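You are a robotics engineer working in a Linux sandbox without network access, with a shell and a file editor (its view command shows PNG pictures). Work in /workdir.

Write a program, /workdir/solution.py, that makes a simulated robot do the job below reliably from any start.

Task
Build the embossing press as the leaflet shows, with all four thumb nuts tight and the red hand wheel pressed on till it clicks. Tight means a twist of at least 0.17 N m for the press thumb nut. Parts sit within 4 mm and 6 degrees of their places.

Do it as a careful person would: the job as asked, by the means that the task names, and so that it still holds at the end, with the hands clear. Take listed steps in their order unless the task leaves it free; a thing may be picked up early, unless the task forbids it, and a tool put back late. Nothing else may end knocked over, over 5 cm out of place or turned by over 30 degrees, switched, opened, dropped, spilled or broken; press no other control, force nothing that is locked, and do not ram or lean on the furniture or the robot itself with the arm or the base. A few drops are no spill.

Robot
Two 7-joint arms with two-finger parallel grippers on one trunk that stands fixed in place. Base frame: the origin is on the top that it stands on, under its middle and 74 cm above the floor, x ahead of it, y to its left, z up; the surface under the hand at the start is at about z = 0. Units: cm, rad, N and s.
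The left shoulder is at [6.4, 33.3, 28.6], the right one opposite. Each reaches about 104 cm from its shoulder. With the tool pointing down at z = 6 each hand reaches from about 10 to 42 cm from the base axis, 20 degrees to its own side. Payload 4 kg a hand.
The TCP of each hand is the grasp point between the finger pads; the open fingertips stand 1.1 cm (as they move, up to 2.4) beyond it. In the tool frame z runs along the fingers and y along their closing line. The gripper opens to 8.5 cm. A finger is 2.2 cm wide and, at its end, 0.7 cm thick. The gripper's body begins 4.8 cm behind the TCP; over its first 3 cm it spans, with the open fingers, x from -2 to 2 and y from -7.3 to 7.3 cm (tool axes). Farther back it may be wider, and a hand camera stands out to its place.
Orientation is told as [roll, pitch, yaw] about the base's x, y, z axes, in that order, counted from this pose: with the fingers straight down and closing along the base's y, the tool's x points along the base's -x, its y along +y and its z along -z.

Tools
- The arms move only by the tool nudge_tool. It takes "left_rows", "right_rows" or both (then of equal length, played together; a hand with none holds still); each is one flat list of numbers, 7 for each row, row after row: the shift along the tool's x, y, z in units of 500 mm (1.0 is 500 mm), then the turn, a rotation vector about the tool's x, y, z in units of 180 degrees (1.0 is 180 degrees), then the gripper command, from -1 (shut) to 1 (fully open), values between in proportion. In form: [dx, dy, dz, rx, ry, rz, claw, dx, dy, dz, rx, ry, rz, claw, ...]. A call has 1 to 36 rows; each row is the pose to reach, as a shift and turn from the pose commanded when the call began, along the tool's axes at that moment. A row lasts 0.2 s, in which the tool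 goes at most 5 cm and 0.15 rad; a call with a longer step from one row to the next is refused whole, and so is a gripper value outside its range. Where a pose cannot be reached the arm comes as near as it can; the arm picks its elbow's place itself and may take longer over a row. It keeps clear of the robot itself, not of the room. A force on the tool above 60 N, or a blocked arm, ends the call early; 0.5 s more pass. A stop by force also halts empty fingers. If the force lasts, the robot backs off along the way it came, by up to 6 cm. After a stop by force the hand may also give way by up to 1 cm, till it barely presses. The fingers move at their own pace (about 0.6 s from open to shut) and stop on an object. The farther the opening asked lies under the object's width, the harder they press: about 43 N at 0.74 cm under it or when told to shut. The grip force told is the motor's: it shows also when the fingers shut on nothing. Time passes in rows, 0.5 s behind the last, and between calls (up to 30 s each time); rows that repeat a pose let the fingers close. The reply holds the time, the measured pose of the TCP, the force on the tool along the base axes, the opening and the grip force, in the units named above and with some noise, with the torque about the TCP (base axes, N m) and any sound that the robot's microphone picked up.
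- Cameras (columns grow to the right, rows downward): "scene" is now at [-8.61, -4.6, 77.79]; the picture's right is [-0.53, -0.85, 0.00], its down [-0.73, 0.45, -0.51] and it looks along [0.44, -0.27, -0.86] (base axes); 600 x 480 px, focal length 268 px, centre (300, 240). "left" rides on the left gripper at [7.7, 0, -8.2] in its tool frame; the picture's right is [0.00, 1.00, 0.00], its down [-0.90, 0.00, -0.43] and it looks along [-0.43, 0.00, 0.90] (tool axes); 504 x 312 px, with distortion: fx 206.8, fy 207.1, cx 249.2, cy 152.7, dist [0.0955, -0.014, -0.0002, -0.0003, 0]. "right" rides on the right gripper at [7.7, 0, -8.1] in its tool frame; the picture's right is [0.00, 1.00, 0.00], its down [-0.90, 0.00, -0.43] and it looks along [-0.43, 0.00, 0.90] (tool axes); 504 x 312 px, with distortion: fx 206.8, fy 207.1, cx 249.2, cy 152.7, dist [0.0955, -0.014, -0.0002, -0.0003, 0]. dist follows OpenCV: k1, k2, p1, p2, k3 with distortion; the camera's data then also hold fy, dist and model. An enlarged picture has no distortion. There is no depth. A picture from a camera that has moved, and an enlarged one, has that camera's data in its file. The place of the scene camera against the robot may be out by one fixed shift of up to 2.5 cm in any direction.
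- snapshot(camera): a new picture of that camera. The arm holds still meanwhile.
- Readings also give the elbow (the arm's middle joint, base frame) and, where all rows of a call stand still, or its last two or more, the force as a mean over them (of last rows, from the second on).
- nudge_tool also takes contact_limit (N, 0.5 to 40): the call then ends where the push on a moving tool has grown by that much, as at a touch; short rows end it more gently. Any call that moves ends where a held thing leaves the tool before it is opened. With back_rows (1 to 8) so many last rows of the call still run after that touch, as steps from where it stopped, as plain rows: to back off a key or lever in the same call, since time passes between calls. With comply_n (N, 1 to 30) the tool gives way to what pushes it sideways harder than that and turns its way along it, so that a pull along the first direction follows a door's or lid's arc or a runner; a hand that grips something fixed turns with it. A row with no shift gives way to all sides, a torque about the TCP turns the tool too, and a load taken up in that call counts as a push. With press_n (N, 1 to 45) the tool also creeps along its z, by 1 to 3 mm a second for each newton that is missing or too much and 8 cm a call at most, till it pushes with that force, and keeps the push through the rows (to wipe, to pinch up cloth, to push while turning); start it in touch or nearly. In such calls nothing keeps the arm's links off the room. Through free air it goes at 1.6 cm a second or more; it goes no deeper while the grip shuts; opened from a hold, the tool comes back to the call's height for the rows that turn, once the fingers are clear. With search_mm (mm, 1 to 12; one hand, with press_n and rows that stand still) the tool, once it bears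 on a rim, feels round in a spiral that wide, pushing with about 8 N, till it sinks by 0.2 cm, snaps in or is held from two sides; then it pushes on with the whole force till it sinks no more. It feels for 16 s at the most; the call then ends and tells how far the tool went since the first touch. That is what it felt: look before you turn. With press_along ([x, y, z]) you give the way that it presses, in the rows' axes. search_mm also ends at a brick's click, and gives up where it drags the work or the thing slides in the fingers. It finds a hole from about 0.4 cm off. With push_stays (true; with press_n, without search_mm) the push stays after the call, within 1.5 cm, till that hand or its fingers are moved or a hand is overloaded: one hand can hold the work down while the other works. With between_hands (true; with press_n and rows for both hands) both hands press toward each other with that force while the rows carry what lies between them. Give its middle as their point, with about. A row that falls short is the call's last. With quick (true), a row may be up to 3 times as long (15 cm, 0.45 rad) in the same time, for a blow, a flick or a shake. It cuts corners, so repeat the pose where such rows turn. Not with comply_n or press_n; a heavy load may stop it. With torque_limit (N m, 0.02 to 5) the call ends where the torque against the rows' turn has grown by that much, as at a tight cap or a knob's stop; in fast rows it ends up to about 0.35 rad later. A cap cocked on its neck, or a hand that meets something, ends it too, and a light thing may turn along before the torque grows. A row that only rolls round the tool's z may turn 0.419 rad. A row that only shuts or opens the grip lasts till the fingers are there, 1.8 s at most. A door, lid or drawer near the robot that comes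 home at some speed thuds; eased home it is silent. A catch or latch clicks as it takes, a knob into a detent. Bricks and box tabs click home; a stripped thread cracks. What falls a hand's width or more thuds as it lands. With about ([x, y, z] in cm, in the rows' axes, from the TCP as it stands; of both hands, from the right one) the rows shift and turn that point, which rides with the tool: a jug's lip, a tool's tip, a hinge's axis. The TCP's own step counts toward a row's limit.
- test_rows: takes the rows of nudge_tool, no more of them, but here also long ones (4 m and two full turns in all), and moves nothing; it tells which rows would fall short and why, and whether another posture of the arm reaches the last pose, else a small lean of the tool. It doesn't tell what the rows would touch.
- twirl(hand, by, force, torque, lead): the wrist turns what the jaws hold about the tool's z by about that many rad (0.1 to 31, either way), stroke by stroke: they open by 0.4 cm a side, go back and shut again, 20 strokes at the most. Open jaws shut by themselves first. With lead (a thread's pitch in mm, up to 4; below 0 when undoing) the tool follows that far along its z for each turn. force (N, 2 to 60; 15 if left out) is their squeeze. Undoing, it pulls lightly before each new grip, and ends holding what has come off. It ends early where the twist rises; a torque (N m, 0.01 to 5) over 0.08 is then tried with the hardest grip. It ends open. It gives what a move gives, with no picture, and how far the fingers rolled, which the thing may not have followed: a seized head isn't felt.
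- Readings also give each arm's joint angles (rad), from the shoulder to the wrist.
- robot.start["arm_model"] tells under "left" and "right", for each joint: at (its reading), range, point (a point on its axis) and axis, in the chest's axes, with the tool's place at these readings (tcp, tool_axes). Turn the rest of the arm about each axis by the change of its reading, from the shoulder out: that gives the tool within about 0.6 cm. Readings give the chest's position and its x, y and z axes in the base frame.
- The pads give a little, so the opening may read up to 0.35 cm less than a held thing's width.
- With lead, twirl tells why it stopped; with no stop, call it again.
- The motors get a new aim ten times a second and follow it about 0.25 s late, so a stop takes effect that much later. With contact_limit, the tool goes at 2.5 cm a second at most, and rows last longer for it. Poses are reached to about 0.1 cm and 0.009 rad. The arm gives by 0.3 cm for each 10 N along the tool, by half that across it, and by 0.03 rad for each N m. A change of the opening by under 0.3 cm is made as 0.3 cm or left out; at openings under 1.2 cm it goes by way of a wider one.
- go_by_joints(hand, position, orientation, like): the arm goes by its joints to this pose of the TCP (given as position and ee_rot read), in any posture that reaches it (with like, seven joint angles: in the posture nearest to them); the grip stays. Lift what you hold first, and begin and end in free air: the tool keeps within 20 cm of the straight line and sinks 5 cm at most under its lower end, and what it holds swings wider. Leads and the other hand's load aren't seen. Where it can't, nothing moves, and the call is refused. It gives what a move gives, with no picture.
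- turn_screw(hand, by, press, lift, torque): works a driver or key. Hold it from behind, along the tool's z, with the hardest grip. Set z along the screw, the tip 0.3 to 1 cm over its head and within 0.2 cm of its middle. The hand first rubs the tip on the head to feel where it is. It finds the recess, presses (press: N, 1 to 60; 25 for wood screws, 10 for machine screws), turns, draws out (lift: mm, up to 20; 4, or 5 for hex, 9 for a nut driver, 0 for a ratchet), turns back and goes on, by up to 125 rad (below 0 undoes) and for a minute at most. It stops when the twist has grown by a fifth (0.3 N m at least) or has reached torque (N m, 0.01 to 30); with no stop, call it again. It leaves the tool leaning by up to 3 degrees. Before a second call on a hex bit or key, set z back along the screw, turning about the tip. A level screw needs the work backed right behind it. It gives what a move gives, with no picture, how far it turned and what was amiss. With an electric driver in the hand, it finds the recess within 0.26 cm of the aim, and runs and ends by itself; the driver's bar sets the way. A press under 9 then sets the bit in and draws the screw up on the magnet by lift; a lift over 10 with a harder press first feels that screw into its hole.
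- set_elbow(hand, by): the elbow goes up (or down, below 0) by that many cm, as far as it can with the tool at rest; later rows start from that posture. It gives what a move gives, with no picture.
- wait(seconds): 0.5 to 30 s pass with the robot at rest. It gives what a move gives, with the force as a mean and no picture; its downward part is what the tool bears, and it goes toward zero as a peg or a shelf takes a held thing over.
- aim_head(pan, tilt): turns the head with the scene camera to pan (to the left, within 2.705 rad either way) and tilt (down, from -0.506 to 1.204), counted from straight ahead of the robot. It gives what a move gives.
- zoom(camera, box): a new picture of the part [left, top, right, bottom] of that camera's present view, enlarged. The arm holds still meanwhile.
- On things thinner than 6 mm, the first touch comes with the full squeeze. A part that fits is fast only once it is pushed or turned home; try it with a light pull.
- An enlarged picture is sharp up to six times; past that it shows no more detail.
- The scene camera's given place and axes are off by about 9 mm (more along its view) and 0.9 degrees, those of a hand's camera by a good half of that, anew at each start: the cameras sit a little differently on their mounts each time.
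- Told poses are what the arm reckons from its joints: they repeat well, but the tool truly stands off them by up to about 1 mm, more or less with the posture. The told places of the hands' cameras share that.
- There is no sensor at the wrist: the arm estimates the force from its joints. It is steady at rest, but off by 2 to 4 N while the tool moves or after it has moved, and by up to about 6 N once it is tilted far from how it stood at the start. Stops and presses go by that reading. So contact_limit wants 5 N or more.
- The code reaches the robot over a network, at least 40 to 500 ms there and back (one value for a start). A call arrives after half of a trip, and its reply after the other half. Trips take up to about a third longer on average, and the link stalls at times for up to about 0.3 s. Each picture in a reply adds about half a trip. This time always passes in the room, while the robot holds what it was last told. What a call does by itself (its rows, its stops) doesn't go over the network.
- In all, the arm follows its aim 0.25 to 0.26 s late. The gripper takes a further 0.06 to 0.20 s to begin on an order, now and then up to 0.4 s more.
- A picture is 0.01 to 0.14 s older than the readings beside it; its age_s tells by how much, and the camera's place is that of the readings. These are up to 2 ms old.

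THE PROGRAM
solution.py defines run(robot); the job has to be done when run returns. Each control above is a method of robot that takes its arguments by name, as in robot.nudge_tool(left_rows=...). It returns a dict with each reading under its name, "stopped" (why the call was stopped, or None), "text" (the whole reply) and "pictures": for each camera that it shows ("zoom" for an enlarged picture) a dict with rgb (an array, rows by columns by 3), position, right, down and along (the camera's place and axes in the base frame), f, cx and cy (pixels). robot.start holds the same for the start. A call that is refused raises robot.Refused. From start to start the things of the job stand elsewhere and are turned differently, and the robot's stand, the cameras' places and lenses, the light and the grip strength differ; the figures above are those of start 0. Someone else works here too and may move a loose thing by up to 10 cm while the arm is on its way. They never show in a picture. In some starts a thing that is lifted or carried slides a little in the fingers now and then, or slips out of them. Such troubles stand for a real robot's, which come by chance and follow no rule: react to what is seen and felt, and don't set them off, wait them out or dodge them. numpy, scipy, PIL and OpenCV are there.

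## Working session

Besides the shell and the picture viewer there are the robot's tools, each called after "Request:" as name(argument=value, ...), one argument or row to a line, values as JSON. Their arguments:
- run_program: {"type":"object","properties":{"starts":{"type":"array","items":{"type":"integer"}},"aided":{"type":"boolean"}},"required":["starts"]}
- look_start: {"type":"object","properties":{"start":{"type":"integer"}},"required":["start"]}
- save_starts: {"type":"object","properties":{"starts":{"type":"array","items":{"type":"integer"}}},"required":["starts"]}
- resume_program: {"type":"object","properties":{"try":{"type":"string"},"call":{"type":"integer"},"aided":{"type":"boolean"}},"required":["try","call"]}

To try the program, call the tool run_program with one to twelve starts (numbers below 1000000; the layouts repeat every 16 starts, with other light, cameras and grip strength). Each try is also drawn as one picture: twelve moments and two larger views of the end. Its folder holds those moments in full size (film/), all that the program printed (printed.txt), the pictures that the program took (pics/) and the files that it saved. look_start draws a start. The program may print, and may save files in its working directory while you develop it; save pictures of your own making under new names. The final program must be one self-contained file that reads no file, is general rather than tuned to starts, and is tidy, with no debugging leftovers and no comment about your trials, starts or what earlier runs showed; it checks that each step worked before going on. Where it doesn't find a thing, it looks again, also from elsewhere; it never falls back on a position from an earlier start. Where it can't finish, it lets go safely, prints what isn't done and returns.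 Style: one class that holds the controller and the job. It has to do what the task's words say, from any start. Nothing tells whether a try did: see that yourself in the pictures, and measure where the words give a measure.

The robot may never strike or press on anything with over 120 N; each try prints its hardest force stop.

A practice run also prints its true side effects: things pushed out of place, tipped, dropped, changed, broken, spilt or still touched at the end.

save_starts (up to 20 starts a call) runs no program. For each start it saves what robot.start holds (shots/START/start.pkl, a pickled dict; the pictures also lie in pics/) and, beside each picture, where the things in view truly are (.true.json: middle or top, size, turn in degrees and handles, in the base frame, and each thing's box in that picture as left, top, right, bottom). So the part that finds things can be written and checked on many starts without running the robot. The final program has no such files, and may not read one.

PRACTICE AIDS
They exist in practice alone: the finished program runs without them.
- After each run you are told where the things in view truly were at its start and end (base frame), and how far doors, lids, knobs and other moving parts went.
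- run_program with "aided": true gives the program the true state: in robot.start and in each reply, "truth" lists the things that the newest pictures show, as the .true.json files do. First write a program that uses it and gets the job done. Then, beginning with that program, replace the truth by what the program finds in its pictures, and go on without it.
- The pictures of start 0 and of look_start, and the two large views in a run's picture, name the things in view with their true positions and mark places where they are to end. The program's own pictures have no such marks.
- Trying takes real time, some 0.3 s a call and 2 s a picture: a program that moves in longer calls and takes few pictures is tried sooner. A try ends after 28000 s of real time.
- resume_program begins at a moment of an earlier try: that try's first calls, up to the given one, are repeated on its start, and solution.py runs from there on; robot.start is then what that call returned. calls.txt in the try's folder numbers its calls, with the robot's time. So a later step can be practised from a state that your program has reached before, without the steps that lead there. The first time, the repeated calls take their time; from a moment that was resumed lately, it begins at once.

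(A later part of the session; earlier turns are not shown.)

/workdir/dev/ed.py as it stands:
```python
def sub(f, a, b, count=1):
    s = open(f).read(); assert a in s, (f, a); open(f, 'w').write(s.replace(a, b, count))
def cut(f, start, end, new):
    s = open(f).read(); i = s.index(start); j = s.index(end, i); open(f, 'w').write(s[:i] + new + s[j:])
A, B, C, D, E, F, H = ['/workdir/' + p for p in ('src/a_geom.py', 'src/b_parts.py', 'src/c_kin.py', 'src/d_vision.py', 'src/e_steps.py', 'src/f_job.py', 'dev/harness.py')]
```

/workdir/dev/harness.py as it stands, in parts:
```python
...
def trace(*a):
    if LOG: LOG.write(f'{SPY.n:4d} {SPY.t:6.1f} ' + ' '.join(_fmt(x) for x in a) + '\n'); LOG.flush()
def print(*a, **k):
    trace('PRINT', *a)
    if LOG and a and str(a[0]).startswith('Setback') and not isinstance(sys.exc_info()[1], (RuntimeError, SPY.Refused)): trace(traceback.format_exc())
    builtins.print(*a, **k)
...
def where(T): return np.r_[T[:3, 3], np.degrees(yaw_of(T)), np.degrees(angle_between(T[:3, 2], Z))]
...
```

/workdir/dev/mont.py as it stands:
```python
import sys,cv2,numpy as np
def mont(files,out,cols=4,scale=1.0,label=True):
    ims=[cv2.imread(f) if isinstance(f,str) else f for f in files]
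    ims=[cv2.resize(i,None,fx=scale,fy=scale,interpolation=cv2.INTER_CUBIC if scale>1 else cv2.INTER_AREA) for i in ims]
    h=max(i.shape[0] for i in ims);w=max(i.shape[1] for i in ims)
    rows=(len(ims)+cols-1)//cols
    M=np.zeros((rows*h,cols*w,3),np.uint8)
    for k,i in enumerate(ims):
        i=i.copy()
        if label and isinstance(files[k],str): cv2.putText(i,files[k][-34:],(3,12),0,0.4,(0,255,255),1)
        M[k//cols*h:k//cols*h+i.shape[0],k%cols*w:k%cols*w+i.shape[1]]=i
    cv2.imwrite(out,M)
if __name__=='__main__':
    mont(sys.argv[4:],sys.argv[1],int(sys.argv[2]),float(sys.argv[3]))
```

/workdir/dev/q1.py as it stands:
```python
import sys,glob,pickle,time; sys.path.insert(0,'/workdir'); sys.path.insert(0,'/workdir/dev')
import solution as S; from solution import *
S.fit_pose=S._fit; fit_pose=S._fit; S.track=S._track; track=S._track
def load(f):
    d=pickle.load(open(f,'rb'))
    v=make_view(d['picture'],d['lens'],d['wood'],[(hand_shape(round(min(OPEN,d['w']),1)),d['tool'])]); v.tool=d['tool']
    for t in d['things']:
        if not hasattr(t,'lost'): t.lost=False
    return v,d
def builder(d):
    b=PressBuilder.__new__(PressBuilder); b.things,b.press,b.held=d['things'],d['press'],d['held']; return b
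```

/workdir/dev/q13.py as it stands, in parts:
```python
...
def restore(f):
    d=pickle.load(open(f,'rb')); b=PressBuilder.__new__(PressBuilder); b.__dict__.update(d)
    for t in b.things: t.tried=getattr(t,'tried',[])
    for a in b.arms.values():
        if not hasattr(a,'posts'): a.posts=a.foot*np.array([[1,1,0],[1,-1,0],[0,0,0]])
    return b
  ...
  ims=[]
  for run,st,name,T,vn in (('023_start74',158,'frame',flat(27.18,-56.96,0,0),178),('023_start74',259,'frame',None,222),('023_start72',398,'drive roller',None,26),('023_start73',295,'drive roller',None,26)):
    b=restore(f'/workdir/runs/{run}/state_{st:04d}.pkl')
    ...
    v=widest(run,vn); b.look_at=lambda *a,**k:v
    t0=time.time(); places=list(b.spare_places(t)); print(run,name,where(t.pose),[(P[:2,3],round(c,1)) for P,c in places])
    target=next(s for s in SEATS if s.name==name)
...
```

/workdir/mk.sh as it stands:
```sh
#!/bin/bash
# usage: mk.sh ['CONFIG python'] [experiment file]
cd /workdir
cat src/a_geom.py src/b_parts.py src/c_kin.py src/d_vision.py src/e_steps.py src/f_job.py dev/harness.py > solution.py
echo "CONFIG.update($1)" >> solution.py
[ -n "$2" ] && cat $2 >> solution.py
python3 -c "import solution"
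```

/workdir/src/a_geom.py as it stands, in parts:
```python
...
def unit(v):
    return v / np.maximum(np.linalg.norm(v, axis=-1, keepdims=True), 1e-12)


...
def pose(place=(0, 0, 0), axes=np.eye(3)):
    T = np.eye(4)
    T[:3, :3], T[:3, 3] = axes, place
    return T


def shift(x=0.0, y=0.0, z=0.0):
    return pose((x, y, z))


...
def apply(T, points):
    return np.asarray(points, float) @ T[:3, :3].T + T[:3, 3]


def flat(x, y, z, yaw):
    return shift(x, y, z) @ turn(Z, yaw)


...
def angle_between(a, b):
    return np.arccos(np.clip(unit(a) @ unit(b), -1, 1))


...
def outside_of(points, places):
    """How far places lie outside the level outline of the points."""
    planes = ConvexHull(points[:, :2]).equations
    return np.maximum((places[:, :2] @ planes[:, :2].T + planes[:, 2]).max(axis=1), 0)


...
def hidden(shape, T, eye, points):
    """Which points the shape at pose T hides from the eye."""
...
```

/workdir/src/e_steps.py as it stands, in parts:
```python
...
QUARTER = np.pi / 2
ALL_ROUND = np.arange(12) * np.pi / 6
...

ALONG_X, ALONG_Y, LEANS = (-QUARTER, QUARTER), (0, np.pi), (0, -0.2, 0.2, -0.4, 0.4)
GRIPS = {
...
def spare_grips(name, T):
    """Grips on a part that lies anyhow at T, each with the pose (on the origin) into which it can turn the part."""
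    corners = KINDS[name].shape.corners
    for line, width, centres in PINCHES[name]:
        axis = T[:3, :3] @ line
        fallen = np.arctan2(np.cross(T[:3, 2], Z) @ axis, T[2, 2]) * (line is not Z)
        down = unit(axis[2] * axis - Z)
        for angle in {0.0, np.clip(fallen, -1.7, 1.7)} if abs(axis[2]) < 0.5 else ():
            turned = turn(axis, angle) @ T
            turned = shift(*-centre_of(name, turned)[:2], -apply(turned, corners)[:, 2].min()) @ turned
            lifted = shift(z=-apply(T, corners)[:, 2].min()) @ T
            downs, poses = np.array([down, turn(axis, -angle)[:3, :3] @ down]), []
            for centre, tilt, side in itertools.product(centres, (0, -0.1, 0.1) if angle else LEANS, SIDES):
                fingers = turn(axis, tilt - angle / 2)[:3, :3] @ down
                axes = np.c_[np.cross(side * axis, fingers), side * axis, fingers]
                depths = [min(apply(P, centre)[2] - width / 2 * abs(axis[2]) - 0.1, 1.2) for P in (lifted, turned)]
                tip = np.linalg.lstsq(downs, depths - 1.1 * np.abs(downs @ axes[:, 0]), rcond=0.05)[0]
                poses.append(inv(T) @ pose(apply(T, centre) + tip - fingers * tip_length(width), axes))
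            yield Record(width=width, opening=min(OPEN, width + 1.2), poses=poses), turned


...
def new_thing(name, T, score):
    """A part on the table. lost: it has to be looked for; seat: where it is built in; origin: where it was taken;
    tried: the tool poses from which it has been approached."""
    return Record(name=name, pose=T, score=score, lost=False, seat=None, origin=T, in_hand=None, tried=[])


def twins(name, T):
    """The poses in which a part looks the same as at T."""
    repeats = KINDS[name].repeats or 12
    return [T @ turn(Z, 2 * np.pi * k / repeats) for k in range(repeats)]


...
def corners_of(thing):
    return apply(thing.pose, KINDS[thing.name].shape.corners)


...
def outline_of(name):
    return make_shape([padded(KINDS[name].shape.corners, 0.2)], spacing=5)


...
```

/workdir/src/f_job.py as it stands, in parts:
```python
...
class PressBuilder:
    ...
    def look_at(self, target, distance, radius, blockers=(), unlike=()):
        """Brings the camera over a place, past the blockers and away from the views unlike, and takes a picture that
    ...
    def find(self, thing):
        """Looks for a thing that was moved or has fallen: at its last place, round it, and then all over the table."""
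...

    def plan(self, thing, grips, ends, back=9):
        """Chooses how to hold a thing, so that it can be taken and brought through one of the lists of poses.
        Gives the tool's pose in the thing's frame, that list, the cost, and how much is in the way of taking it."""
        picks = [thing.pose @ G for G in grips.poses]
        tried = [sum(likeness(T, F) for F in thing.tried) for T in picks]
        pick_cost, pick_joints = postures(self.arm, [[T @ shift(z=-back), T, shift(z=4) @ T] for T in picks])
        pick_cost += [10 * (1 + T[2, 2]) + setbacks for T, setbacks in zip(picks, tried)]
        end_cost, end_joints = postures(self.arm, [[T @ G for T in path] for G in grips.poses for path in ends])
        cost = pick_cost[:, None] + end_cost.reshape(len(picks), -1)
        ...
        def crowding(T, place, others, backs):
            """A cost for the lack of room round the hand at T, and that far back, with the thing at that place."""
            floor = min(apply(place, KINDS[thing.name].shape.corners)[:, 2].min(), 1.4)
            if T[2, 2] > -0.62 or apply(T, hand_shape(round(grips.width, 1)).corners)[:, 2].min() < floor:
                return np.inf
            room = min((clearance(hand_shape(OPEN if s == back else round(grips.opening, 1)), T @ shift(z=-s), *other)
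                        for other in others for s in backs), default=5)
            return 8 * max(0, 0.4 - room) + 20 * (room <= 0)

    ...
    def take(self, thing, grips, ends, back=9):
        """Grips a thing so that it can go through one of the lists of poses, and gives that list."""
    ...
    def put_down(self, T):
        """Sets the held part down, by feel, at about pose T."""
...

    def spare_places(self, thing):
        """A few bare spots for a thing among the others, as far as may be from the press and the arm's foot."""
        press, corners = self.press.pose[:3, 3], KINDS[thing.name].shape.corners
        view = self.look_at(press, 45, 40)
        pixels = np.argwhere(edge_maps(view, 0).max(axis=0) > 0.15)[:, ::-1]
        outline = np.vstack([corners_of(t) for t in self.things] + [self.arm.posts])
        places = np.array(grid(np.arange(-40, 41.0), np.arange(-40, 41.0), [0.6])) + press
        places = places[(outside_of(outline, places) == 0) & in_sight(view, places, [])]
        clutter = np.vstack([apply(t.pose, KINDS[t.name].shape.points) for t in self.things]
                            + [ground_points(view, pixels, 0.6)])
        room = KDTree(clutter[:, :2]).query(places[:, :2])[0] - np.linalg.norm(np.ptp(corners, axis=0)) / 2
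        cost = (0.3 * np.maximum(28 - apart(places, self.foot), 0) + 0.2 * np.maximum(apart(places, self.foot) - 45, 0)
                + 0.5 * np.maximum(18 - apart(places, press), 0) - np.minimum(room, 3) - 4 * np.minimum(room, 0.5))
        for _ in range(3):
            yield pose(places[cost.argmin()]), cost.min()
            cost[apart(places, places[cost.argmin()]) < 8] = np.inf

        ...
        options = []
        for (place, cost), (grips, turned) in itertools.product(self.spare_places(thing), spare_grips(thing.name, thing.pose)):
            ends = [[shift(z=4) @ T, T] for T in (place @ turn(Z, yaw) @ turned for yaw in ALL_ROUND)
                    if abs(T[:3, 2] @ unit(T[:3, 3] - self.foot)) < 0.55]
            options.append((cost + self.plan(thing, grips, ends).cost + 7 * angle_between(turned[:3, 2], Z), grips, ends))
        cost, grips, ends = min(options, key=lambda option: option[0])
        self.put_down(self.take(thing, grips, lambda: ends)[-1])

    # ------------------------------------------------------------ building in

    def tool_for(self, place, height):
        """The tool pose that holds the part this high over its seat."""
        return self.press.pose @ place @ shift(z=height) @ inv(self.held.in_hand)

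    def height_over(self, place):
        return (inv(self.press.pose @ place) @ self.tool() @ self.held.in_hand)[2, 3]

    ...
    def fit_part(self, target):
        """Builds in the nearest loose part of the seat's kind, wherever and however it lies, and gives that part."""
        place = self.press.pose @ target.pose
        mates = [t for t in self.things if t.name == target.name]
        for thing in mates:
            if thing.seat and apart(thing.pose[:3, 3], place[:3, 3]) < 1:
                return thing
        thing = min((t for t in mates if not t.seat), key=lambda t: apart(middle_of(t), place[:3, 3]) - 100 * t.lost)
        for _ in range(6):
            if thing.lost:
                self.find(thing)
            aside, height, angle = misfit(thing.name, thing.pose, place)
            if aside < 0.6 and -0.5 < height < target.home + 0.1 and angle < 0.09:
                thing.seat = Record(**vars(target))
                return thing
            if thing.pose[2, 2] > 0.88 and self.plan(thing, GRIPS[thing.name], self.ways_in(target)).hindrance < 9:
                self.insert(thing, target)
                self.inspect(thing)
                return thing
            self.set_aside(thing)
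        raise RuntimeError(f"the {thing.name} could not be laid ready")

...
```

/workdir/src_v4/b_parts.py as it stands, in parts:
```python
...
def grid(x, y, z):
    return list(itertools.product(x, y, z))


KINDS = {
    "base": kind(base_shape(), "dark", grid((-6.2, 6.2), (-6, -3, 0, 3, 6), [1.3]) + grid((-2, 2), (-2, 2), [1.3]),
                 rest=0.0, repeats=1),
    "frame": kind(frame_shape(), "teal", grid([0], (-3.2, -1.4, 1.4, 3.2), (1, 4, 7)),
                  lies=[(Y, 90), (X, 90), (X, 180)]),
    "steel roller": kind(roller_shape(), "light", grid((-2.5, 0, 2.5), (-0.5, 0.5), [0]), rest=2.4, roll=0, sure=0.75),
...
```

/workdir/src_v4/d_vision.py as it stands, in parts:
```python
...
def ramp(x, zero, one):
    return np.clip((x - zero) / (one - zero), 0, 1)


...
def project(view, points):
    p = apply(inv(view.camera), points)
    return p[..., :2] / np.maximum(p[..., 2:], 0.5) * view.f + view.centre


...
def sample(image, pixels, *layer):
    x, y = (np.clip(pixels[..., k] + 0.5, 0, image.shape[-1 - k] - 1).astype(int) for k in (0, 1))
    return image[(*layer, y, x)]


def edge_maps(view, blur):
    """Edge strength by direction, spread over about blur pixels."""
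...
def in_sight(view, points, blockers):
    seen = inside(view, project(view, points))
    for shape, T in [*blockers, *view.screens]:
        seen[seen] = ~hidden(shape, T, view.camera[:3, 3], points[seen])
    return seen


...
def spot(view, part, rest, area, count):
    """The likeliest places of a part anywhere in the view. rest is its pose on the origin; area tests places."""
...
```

View /workdir/dev/m.png

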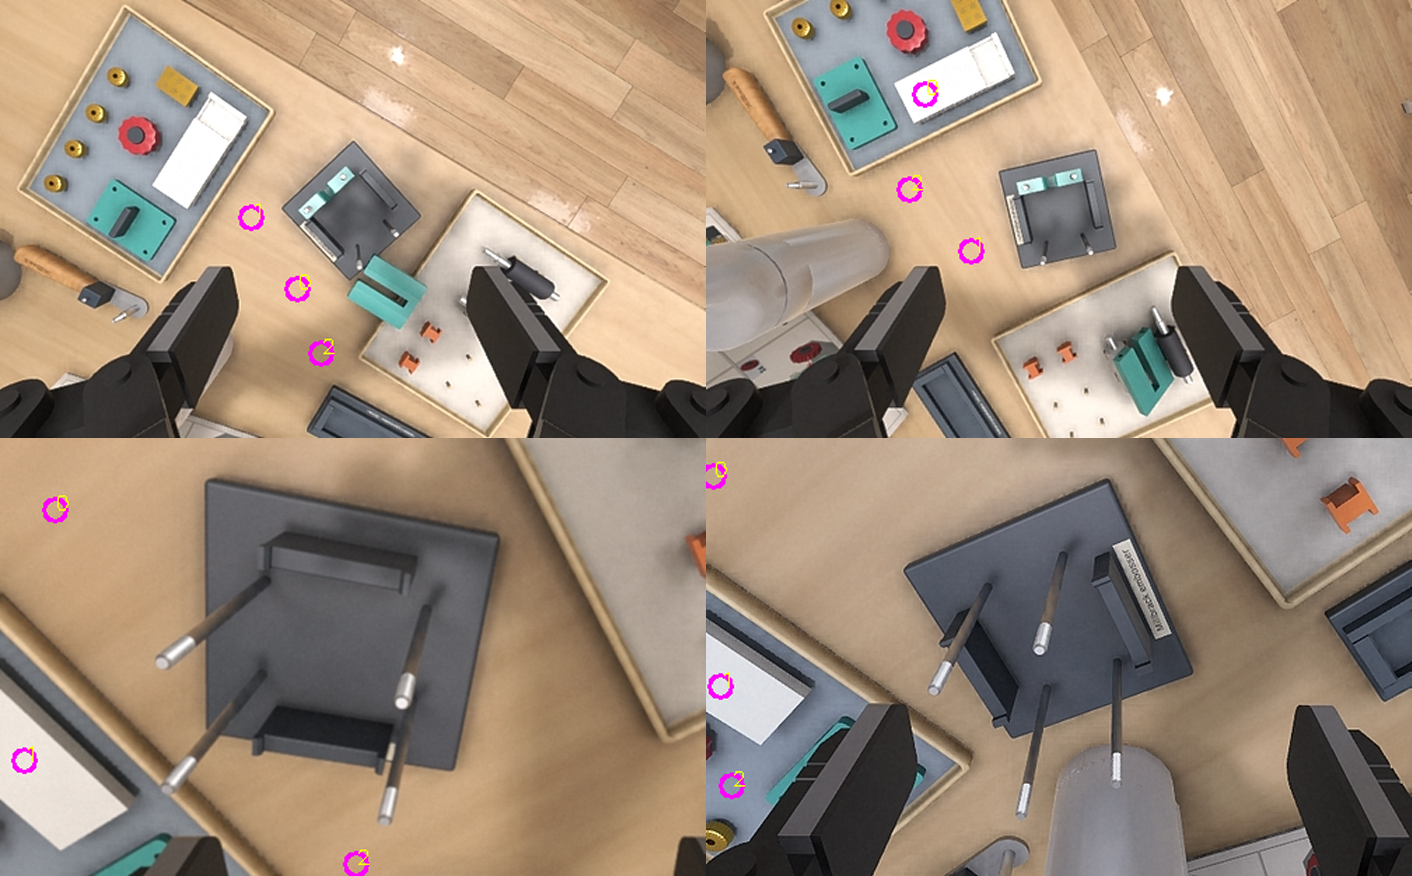

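```bash
cd /workdir && cat > dev/p2.py <<'EOF'
from ed import *
cut(F, '    def spare_places(', '    # ------------------------------------------------------------ building in', '''    def survey_ground(self, thing):
        """Looks over the table: gives places that are bare but for the thing itself, and places that are not."""
        press = self.press.pose[:3, 3]
        view = self.look_at(press, 45, 40)
        ground = np.array(grid(np.arange(-40, 40, 0.5), np.arange(-40, 40, 0.5), [0.6])) + press
        busy = sample(edge_maps(view, 2).max(axis=0), project(view, ground)) > 0.1
        busy &= ~hidden(outline_of(thing.name), thing.pose, view.camera[:3, 3], ground)
        known = np.vstack([self.arm.posts] + [apply(t.origin, KINDS[t.name].shape.corners) for t in self.things])
        busy |= ~in_sight(view, ground, []) | (outside_of(known, ground) > 2)
        for other in self.things:
            if other is not thing:
                busy |= outside_of(corners_of(other), ground) < 0.5
        return ground[~busy], ground[busy]

    def spare_poses(self, name, turned, bare, busy):
        """Poses on bare ground for a part turned like this, a fallen one lying so that the hand can lean along it,
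        and a cost for how cramped they are."""
        shape, random = KINDS[name].shape, np.random.default_rng(0)
        poses = np.array([flat(*place, yaw) @ turned for place in random.choice(bare, 600) for yaw in ALL_ROUND])
        outline = np.r_[random.choice(shape.points, 60), KINDS[name].core] @ poses[:, :2, :3].swapaxes(1, 2)
        room = KDTree(busy[:, :2]).query(outline + poses[:, None, :2, 3])[0].min(axis=1)
        out = poses[:, :3, 3] * (1, 1, 0) - self.foot
        cost = (12 * ramp(room, 0.8, 0.2) + 2 * ramp(room, 2.0, 0.8) + 8 * ramp(np.hypot(*out.T[:2]), 28, 18)
                + 8 * ramp(np.abs((poses[:, :3, 2] * unit(out)).sum(axis=1)), 0.4, 0.8))
        best = np.argsort(cost + random.uniform(0, 3, len(cost)))[:30]
        return [[shift(z=4) @ T, T] for T in poses[best]], cost[best].mean()

    def set_aside(self, thing):
        """Brings a part that cannot be built in as it lies to a bare spot, turning it toward upright on the way."""
        ground, options = self.survey_ground(thing), []
        for grips, turned in spare_grips(thing.name, thing.pose):
            ends, cost = self.spare_poses(thing.name, turned, *ground)
            cost += self.plan(thing, grips, ends).cost + 7 * angle_between(turned[:3, 2], Z)
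            options.append((cost, grips, ends))
        cost, grips, ends = min(options, key=lambda option: option[0])
        self.put_down(self.take(thing, grips, lambda: ends)[-1])

''')
sub(E, '''        for angle in {0.0, np.clip(fallen, -1.7, 1.7)} if abs(axis[2]) < 0.5 else ():''', '''        for angle in {0.0, np.clip(fallen, -1.7, 1.7) * (abs(fallen) > 0.3)} if abs(axis[2]) < 0.75 else ():''')
cut(H, '    def spare_places(', '    def plan(', '''    def spare_poses(s, name, turned, bare, busy):
        ends, cost = super().spare_poses(name, turned, bare, busy); trace('  spare', np.degrees(angle_between(turned[:3, 2], Z)), 'cost', cost); return ends, cost
''')
EOF
PYTHONPATH=dev python3 dev/p2.py && ./mk.sh "keep=True" && cd dev && python3 - <<'EOF'
import re
s=open('q13.py').read()
i=s.index("    t0=time.time()")
s=s[:i]+'''    t0=time.time(); ground=b.survey_ground(t); print(run,name,where(t.pose),len(ground[0]))
    im=cv2.resize(v.rgb[...,::-1],None,fx=1.4,fy=1.4)
    for u in project(v,ground[0]): cv2.circle(im,tuple((u*1.4).astype(int)),0,(0,200,0),-1)
    for grips,turned in spare_grips(name,t.pose):
        ends,cost=b.spare_poses(name,turned,*ground)
        p=b.plan(t,grips,ends); print('  ',grips.width,len(grips.poses),round(np.degrees(angle_between(turned[:3,2],Z))),round(cost,1),round(p.cost,1),round(p.hindrance,1),where(p.path[-1]) if np.isfinite(p.cost) else '',round(time.time()-t0,1))
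        if np.isfinite(p.cost):
            for u in project(v,apply(p.path[-1],KINDS[name].shape.points)): cv2.circle(im,tuple((u*1.4).astype(int)),0,(255,0,255),-1)
    ims.append(im)
  mont(ims,'m.png',2,1.0)
'''
s=s.replace("('023_start72',398,'drive roller',None,26),('023_start73',295,'drive roller',None,26)","('023_start72',398,'drive roller',None,338),('023_start73',295,'drive roller',None,283)")
open('q13.py','w').write(s)
EOF
python3 q13.py
```

```text
023_start74 frame [ 27.18 -56.96   2.23 -87.41  90.  ] 2125
   7.2 30 90 14.0 0.2 0 [  28.38  -57.56    1.29 -117.41   90.  ] 1.2
   7.2 18 0 1.7 inf inf  2.5
023_start74 frame [ 33.55 -72.69   3.24 176.49  89.96] 2191
   7.2 30 90 14.0 inf inf  1.4
   7.2 18 35 13.4 inf inf  2.4
023_start72 drive roller [ 38.93 -49.28   1.5  166.76   0.  ] 2778
   3.0 30 0 13.6 23.3 23.2 [  40.54  -26.97    2.1  -163.24    0.  ] 2.6
   6.46 10 0 13.6 0.1 0 [  40.54  -26.97    2.1  -163.24    0.  ] 3.7
023_start73 drive roller [ 35.56 -48.47   1.5  168.61   0.  ] 2688
   3.0 30 0 13.6 23.3 23.2 [  44.25  -27.58    2.1  -161.39    0.  ] 2.6
   6.46 10 0 13.6 0.1 0 [  44.25  -27.58    2.1  -161.39    0.  ] 3.2
```

View /workdir/dev/m.png

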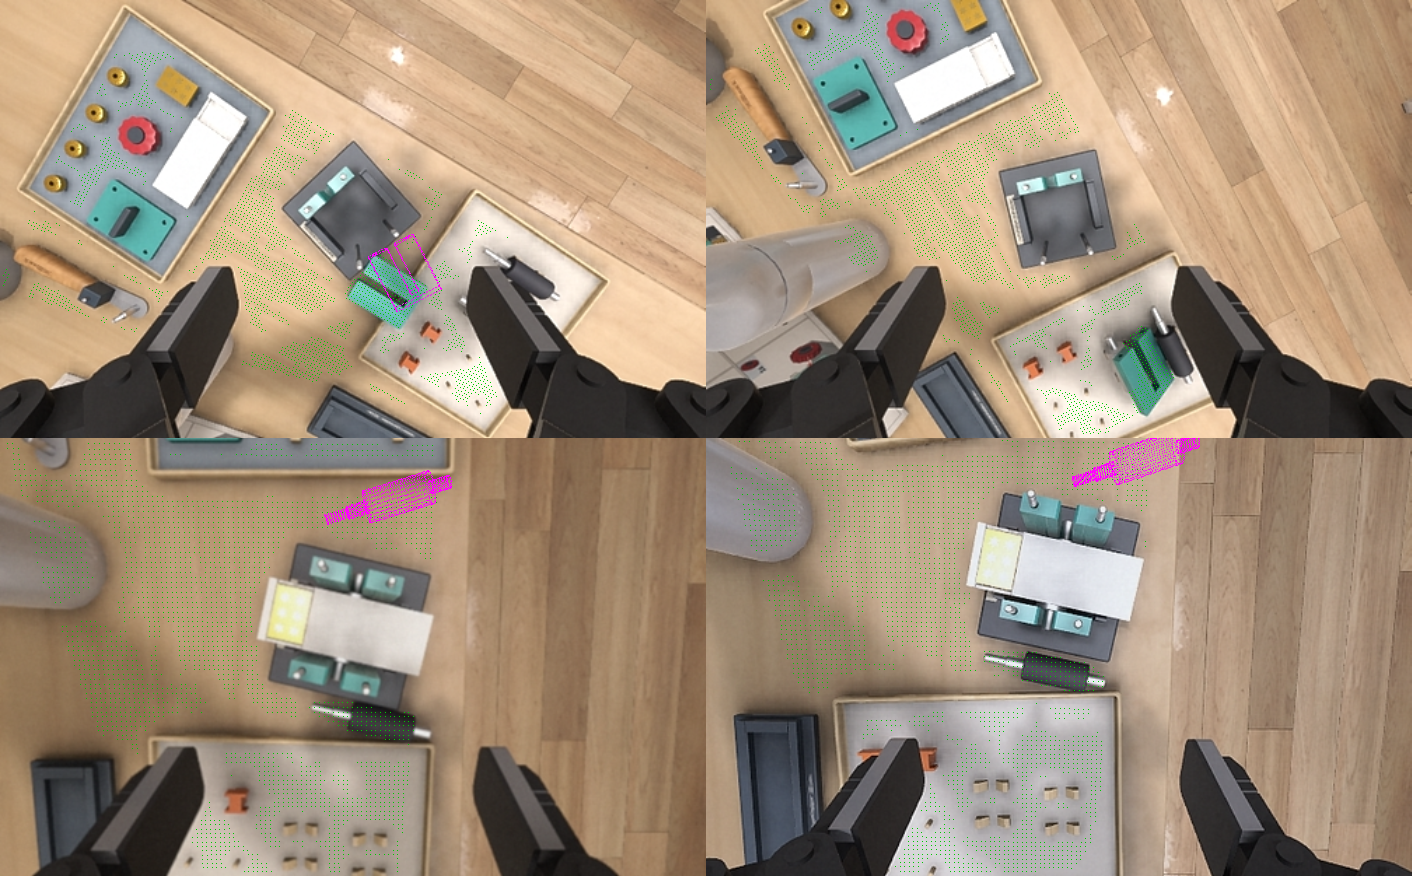

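```bash
cd /workdir && cat > dev/p3.py <<'EOF'
from ed import *
cut(F, '    def set_aside(', '    # ------------------------------------------------------------ building in', '''    def set_aside(self, thing):
        """Turns a part that cannot be built in as it lies toward upright, and brings it home or to a bare spot."""
        ground, options = self.survey_ground(thing), []
        for grips, turned in spare_grips(thing.name, thing.pose):
            fallen = angle_between(turned[:3, 2], Z)
            homes = [(twins(thing.name, thing.home), -8)] if fallen < 0.5 else []
            for poses, cost in [self.spare_poses(thing.name, turned, *ground), *homes]:
                ends = [[shift(z=4) @ T, T] for T in poses]
                options.append((cost + self.plan(thing, grips, ends).cost + 7 * fallen, grips, ends))
        cost, grips, ends = min(options, key=lambda option: option[0])
        self.put_down(self.take(thing, grips, lambda: ends)[-1])
        thing.tried.clear()

''')
sub(F, '''        return [[shift(z=4) @ T, T] for T in poses[best]], cost[best].mean()''', '''        return poses[best], cost[best].mean()''')
sub(F, '''project(view, ground)) > 0.1
''', '''project(view, ground)) > 0.2
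''')
sub(F, '''apply(t.origin, KINDS[t.name].shape.corners) for t in self.things])
        busy |= ~in_sight(view, ground, []) | (outside_of(known, ground) > 2)''', '''apply(t.home, KINDS[t.name].shape.corners) for t in self.things])
        busy |= ~in_sight(view, ground, []) | (outside_of(known, ground) > 0)''')
sub(E, '''    """A part on the table. lost: it has to be looked for; seat: where it is built in; origin: where it was taken;
    tried: the tool poses from which it has been approached."""
    return Record(name=name, pose=T, score=score, lost=False, seat=None, origin=T, in_hand=None, tried=[])''',
'''    """A part on the table. lost: it has to be looked for; seat: where it is built in; home: where it first lay;
    origin: where it was taken; tried: the tool poses from which it has been approached."""
    return Record(name=name, pose=T, score=score, lost=False, seat=None, home=T, origin=T, in_hand=None, tried=[])''')
sub(F, '''            if thing.lost:
                self.find(thing)
        self.station''', '''            if thing.lost:
                self.find(thing)
            thing.home = thing.pose
        self.station''')
sub(H, '''ends, cost = super().spare_poses(name, turned, bare, busy);''', '''ends, cost = super().spare_poses(name, turned, bare, busy);''')
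EOF
PYTHONPATH=dev python3 dev/p3.py && ./mk.sh "keep=True" && cd dev && python3 - <<'EOF'
s=open('q13.py').read()
s=s.replace("t.tried=getattr(t,'tried',[])","t.tried=getattr(t,'tried',[]); t.home=getattr(t,'home',t.origin)")
s=s.replace("ends,cost=b.spare_poses(name,turned,*ground)","ends,cost=b.spare_poses(name,turned,*ground); ends=[[shift(z=4)@T,T] for T in ends]")
open('q13.py','w').write(s)
EOF
python3 q13.py
```

```text
023_start74 frame [ 27.18 -56.96   2.23 -87.41  90.  ] 2861
   7.2 30 90 14.0 0.2 0 [  28.38  -60.56    1.29 -117.41   90.  ] 1.4
   7.2 18 0 1.7 inf inf  2.6
023_start74 frame [ 33.55 -72.69   3.24 176.49  89.96] 3074
   7.2 30 90 10.2 inf inf  1.7
   7.2 18 35 7.0 inf inf  2.9
023_start72 drive roller [ 38.93 -49.28   1.5  166.76   0.  ] 3186
   3.0 30 0 8.0 23.2 23.2 [ 33.54 -57.47   2.1  166.76   0.  ] 2.7
   6.46 10 0 8.0 0.0 0 [ 33.54 -57.47   2.1  166.76   0.  ] 3.8
023_start73 drive roller [ 35.56 -48.47   1.5  168.61   0.  ] 3106
   3.0 30 0 7.9 24.3 23.2 [ 22.25 -41.58   2.1  108.61   0.  ] 2.4
   6.46 10 0 7.9 0.2 0 [ 36.75 -28.58   2.1  168.61   0.  ] 3.4
```

View /workdir/dev/m.png

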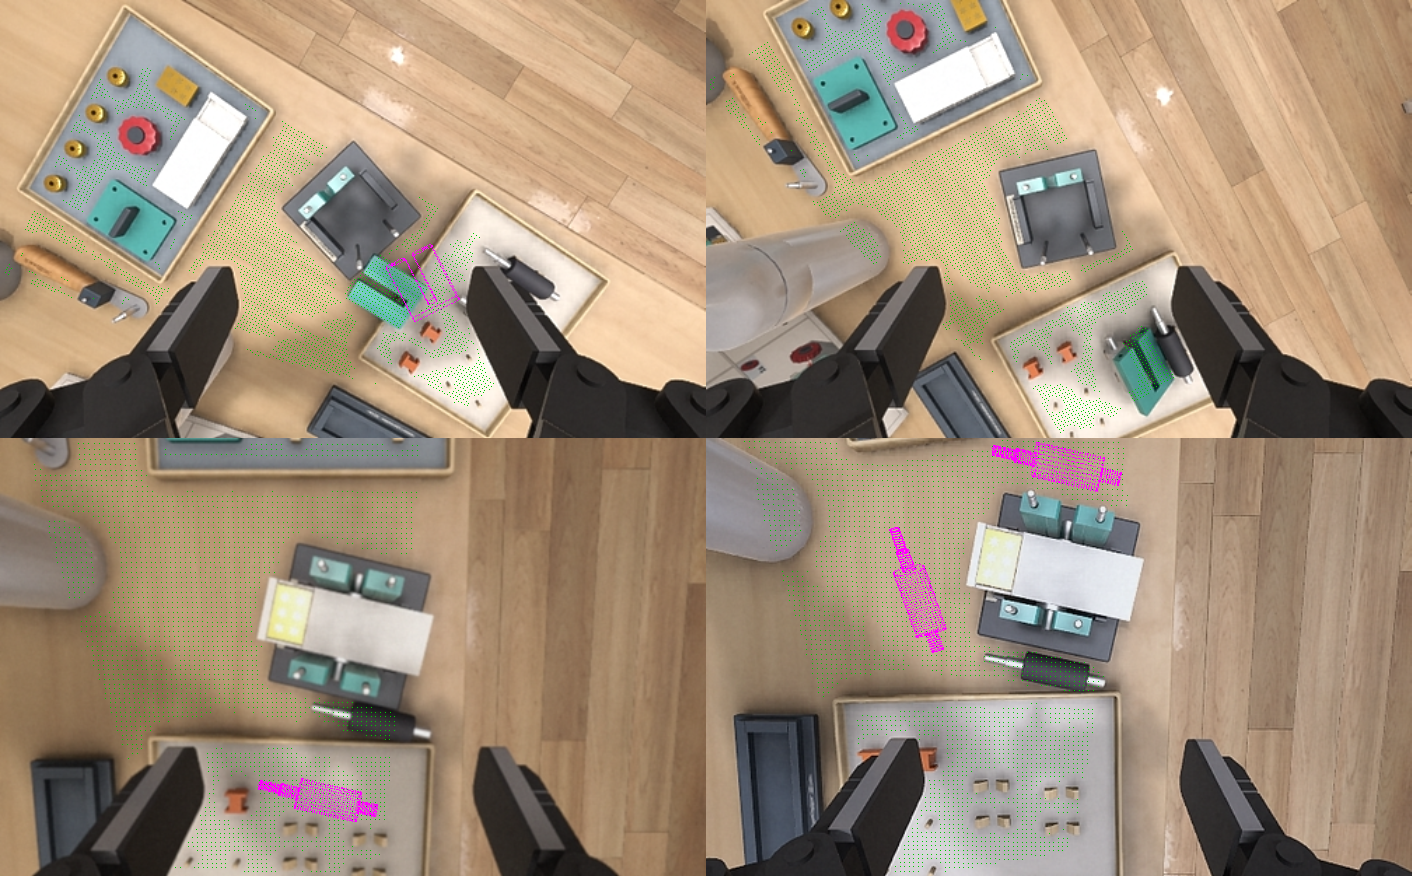

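```bash
cd /workdir && cat > dev/p4.py <<'EOF'
from ed import *
sub(F, '''[0].min(axis=1)
        out = poses''', '''[0]
        out = poses''')
sub(F, '''        cost = (12 * ramp(room, 0.8, 0.2) + 2 * ramp(room, 2.0, 0.8) + 8 * ramp(np.hypot(*out.T[:2]), 28, 18)
                + 8 * ramp(np.abs((poses[:, :3, 2] * unit(out)).sum(axis=1)), 0.4, 0.8))
        best = np.argsort(cost + random.uniform(0, 3, len(cost)))[:30]''', '''        cost = ((50 * (room < 0.4) + 6 * ramp(room, 2.5, 0)).mean(axis=1) + 10 * ramp(np.hypot(*out.T[:2]), 27, 17)
                + 6 * ramp((poses[:, :3, 2] * unit(out)).sum(axis=1), -0.2, -0.7))
        best = np.argsort(cost + random.uniform(0, 2, len(cost)))[:30]''')
sub(F, 'if T[2, 2] > -0.62 or', 'if T[2, 2] > -0.4 or')
sub(F, '''            return 8 * max(0, 0.4 - room) + 20 * (room <= 0)''', '''            return 8 * max(0, 0.4 - room) + 20 * (room <= 0) + 20 * max(0, T[2, 2] + 0.62)''')
sub(E, '''(0, -0.1, 0.1) if angle else LEANS''', '''LEANS''')
sub(E, '''ALONG_X, ALONG_Y, LEANS = (-QUARTER, QUARTER), (0, np.pi), (0, -0.2, 0.2, -0.4, 0.4)''', '''ALONG_X, ALONG_Y, LEANS = (-QUARTER, QUARTER), (0, np.pi), (0, -0.2, 0.2, -0.36, 0.36)''')
EOF
PYTHONPATH=dev python3 dev/p4.py && ./mk.sh "keep=True" && cd dev && python3 q13.py
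```

```text
023_start74 frame [ 27.18 -56.96   2.23 -87.41  90.  ] 2861
   7.2 30 90 11.9 1.7 0 [ 29.63 -48.78   1.29  62.59  90.  ] 2.7
   7.2 30 0 1.1 35.4 27.3 [  27.    -51.67    0.6  -152.04    0.  ] 4.5
023_start74 frame [ 33.55 -72.69   3.24 176.49  89.96] 3074
   7.2 30 90 10.6 inf inf  1.7
   7.2 30 35 4.9 inf inf  3.4
023_start72 drive roller [ 38.93 -49.28   1.5  166.76   0.  ] 3186
   3.0 30 0 3.4 23.2 23.2 [ 35.04 -57.97   2.1  166.76   0.  ] 2.5
   6.46 10 0 3.4 0.0 0 [ 35.04 -57.97   2.1  166.76   0.  ] 3.5
023_start73 drive roller [ 35.56 -48.47   1.5  168.61   0.  ] 3106
   3.0 30 0 3.7 23.2 23.2 [ 33.25 -56.58   2.1  168.61   0.  ] 2.3
   6.46 10 0 3.7 0.0 0 [ 33.25 -56.58   2.1  168.61   0.  ] 3.2
```

```bash
cd /workdir/dev && python3 -c "
import cv2
im=cv2.imread('m.png'); cv2.imwrite('m2.png',im[:438,:706])"
```

```text
(no output)
```

View /workdir/dev/m2.png

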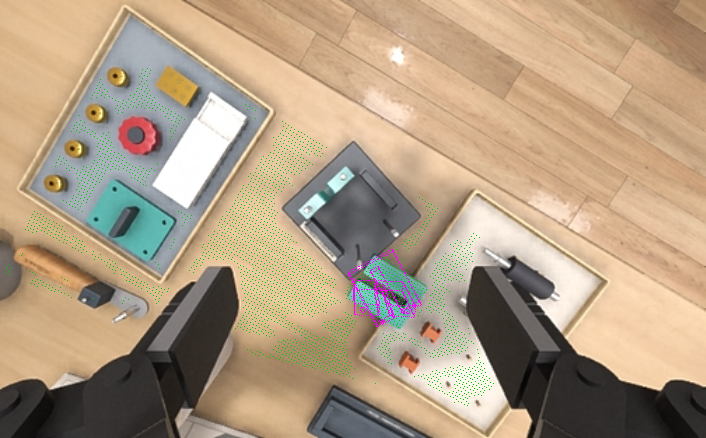

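```bash
cd /workdir && ./mk.sh "keep=True,no_twirl=True,random_drops=3,seed=1"
```

```text
(no output)
```

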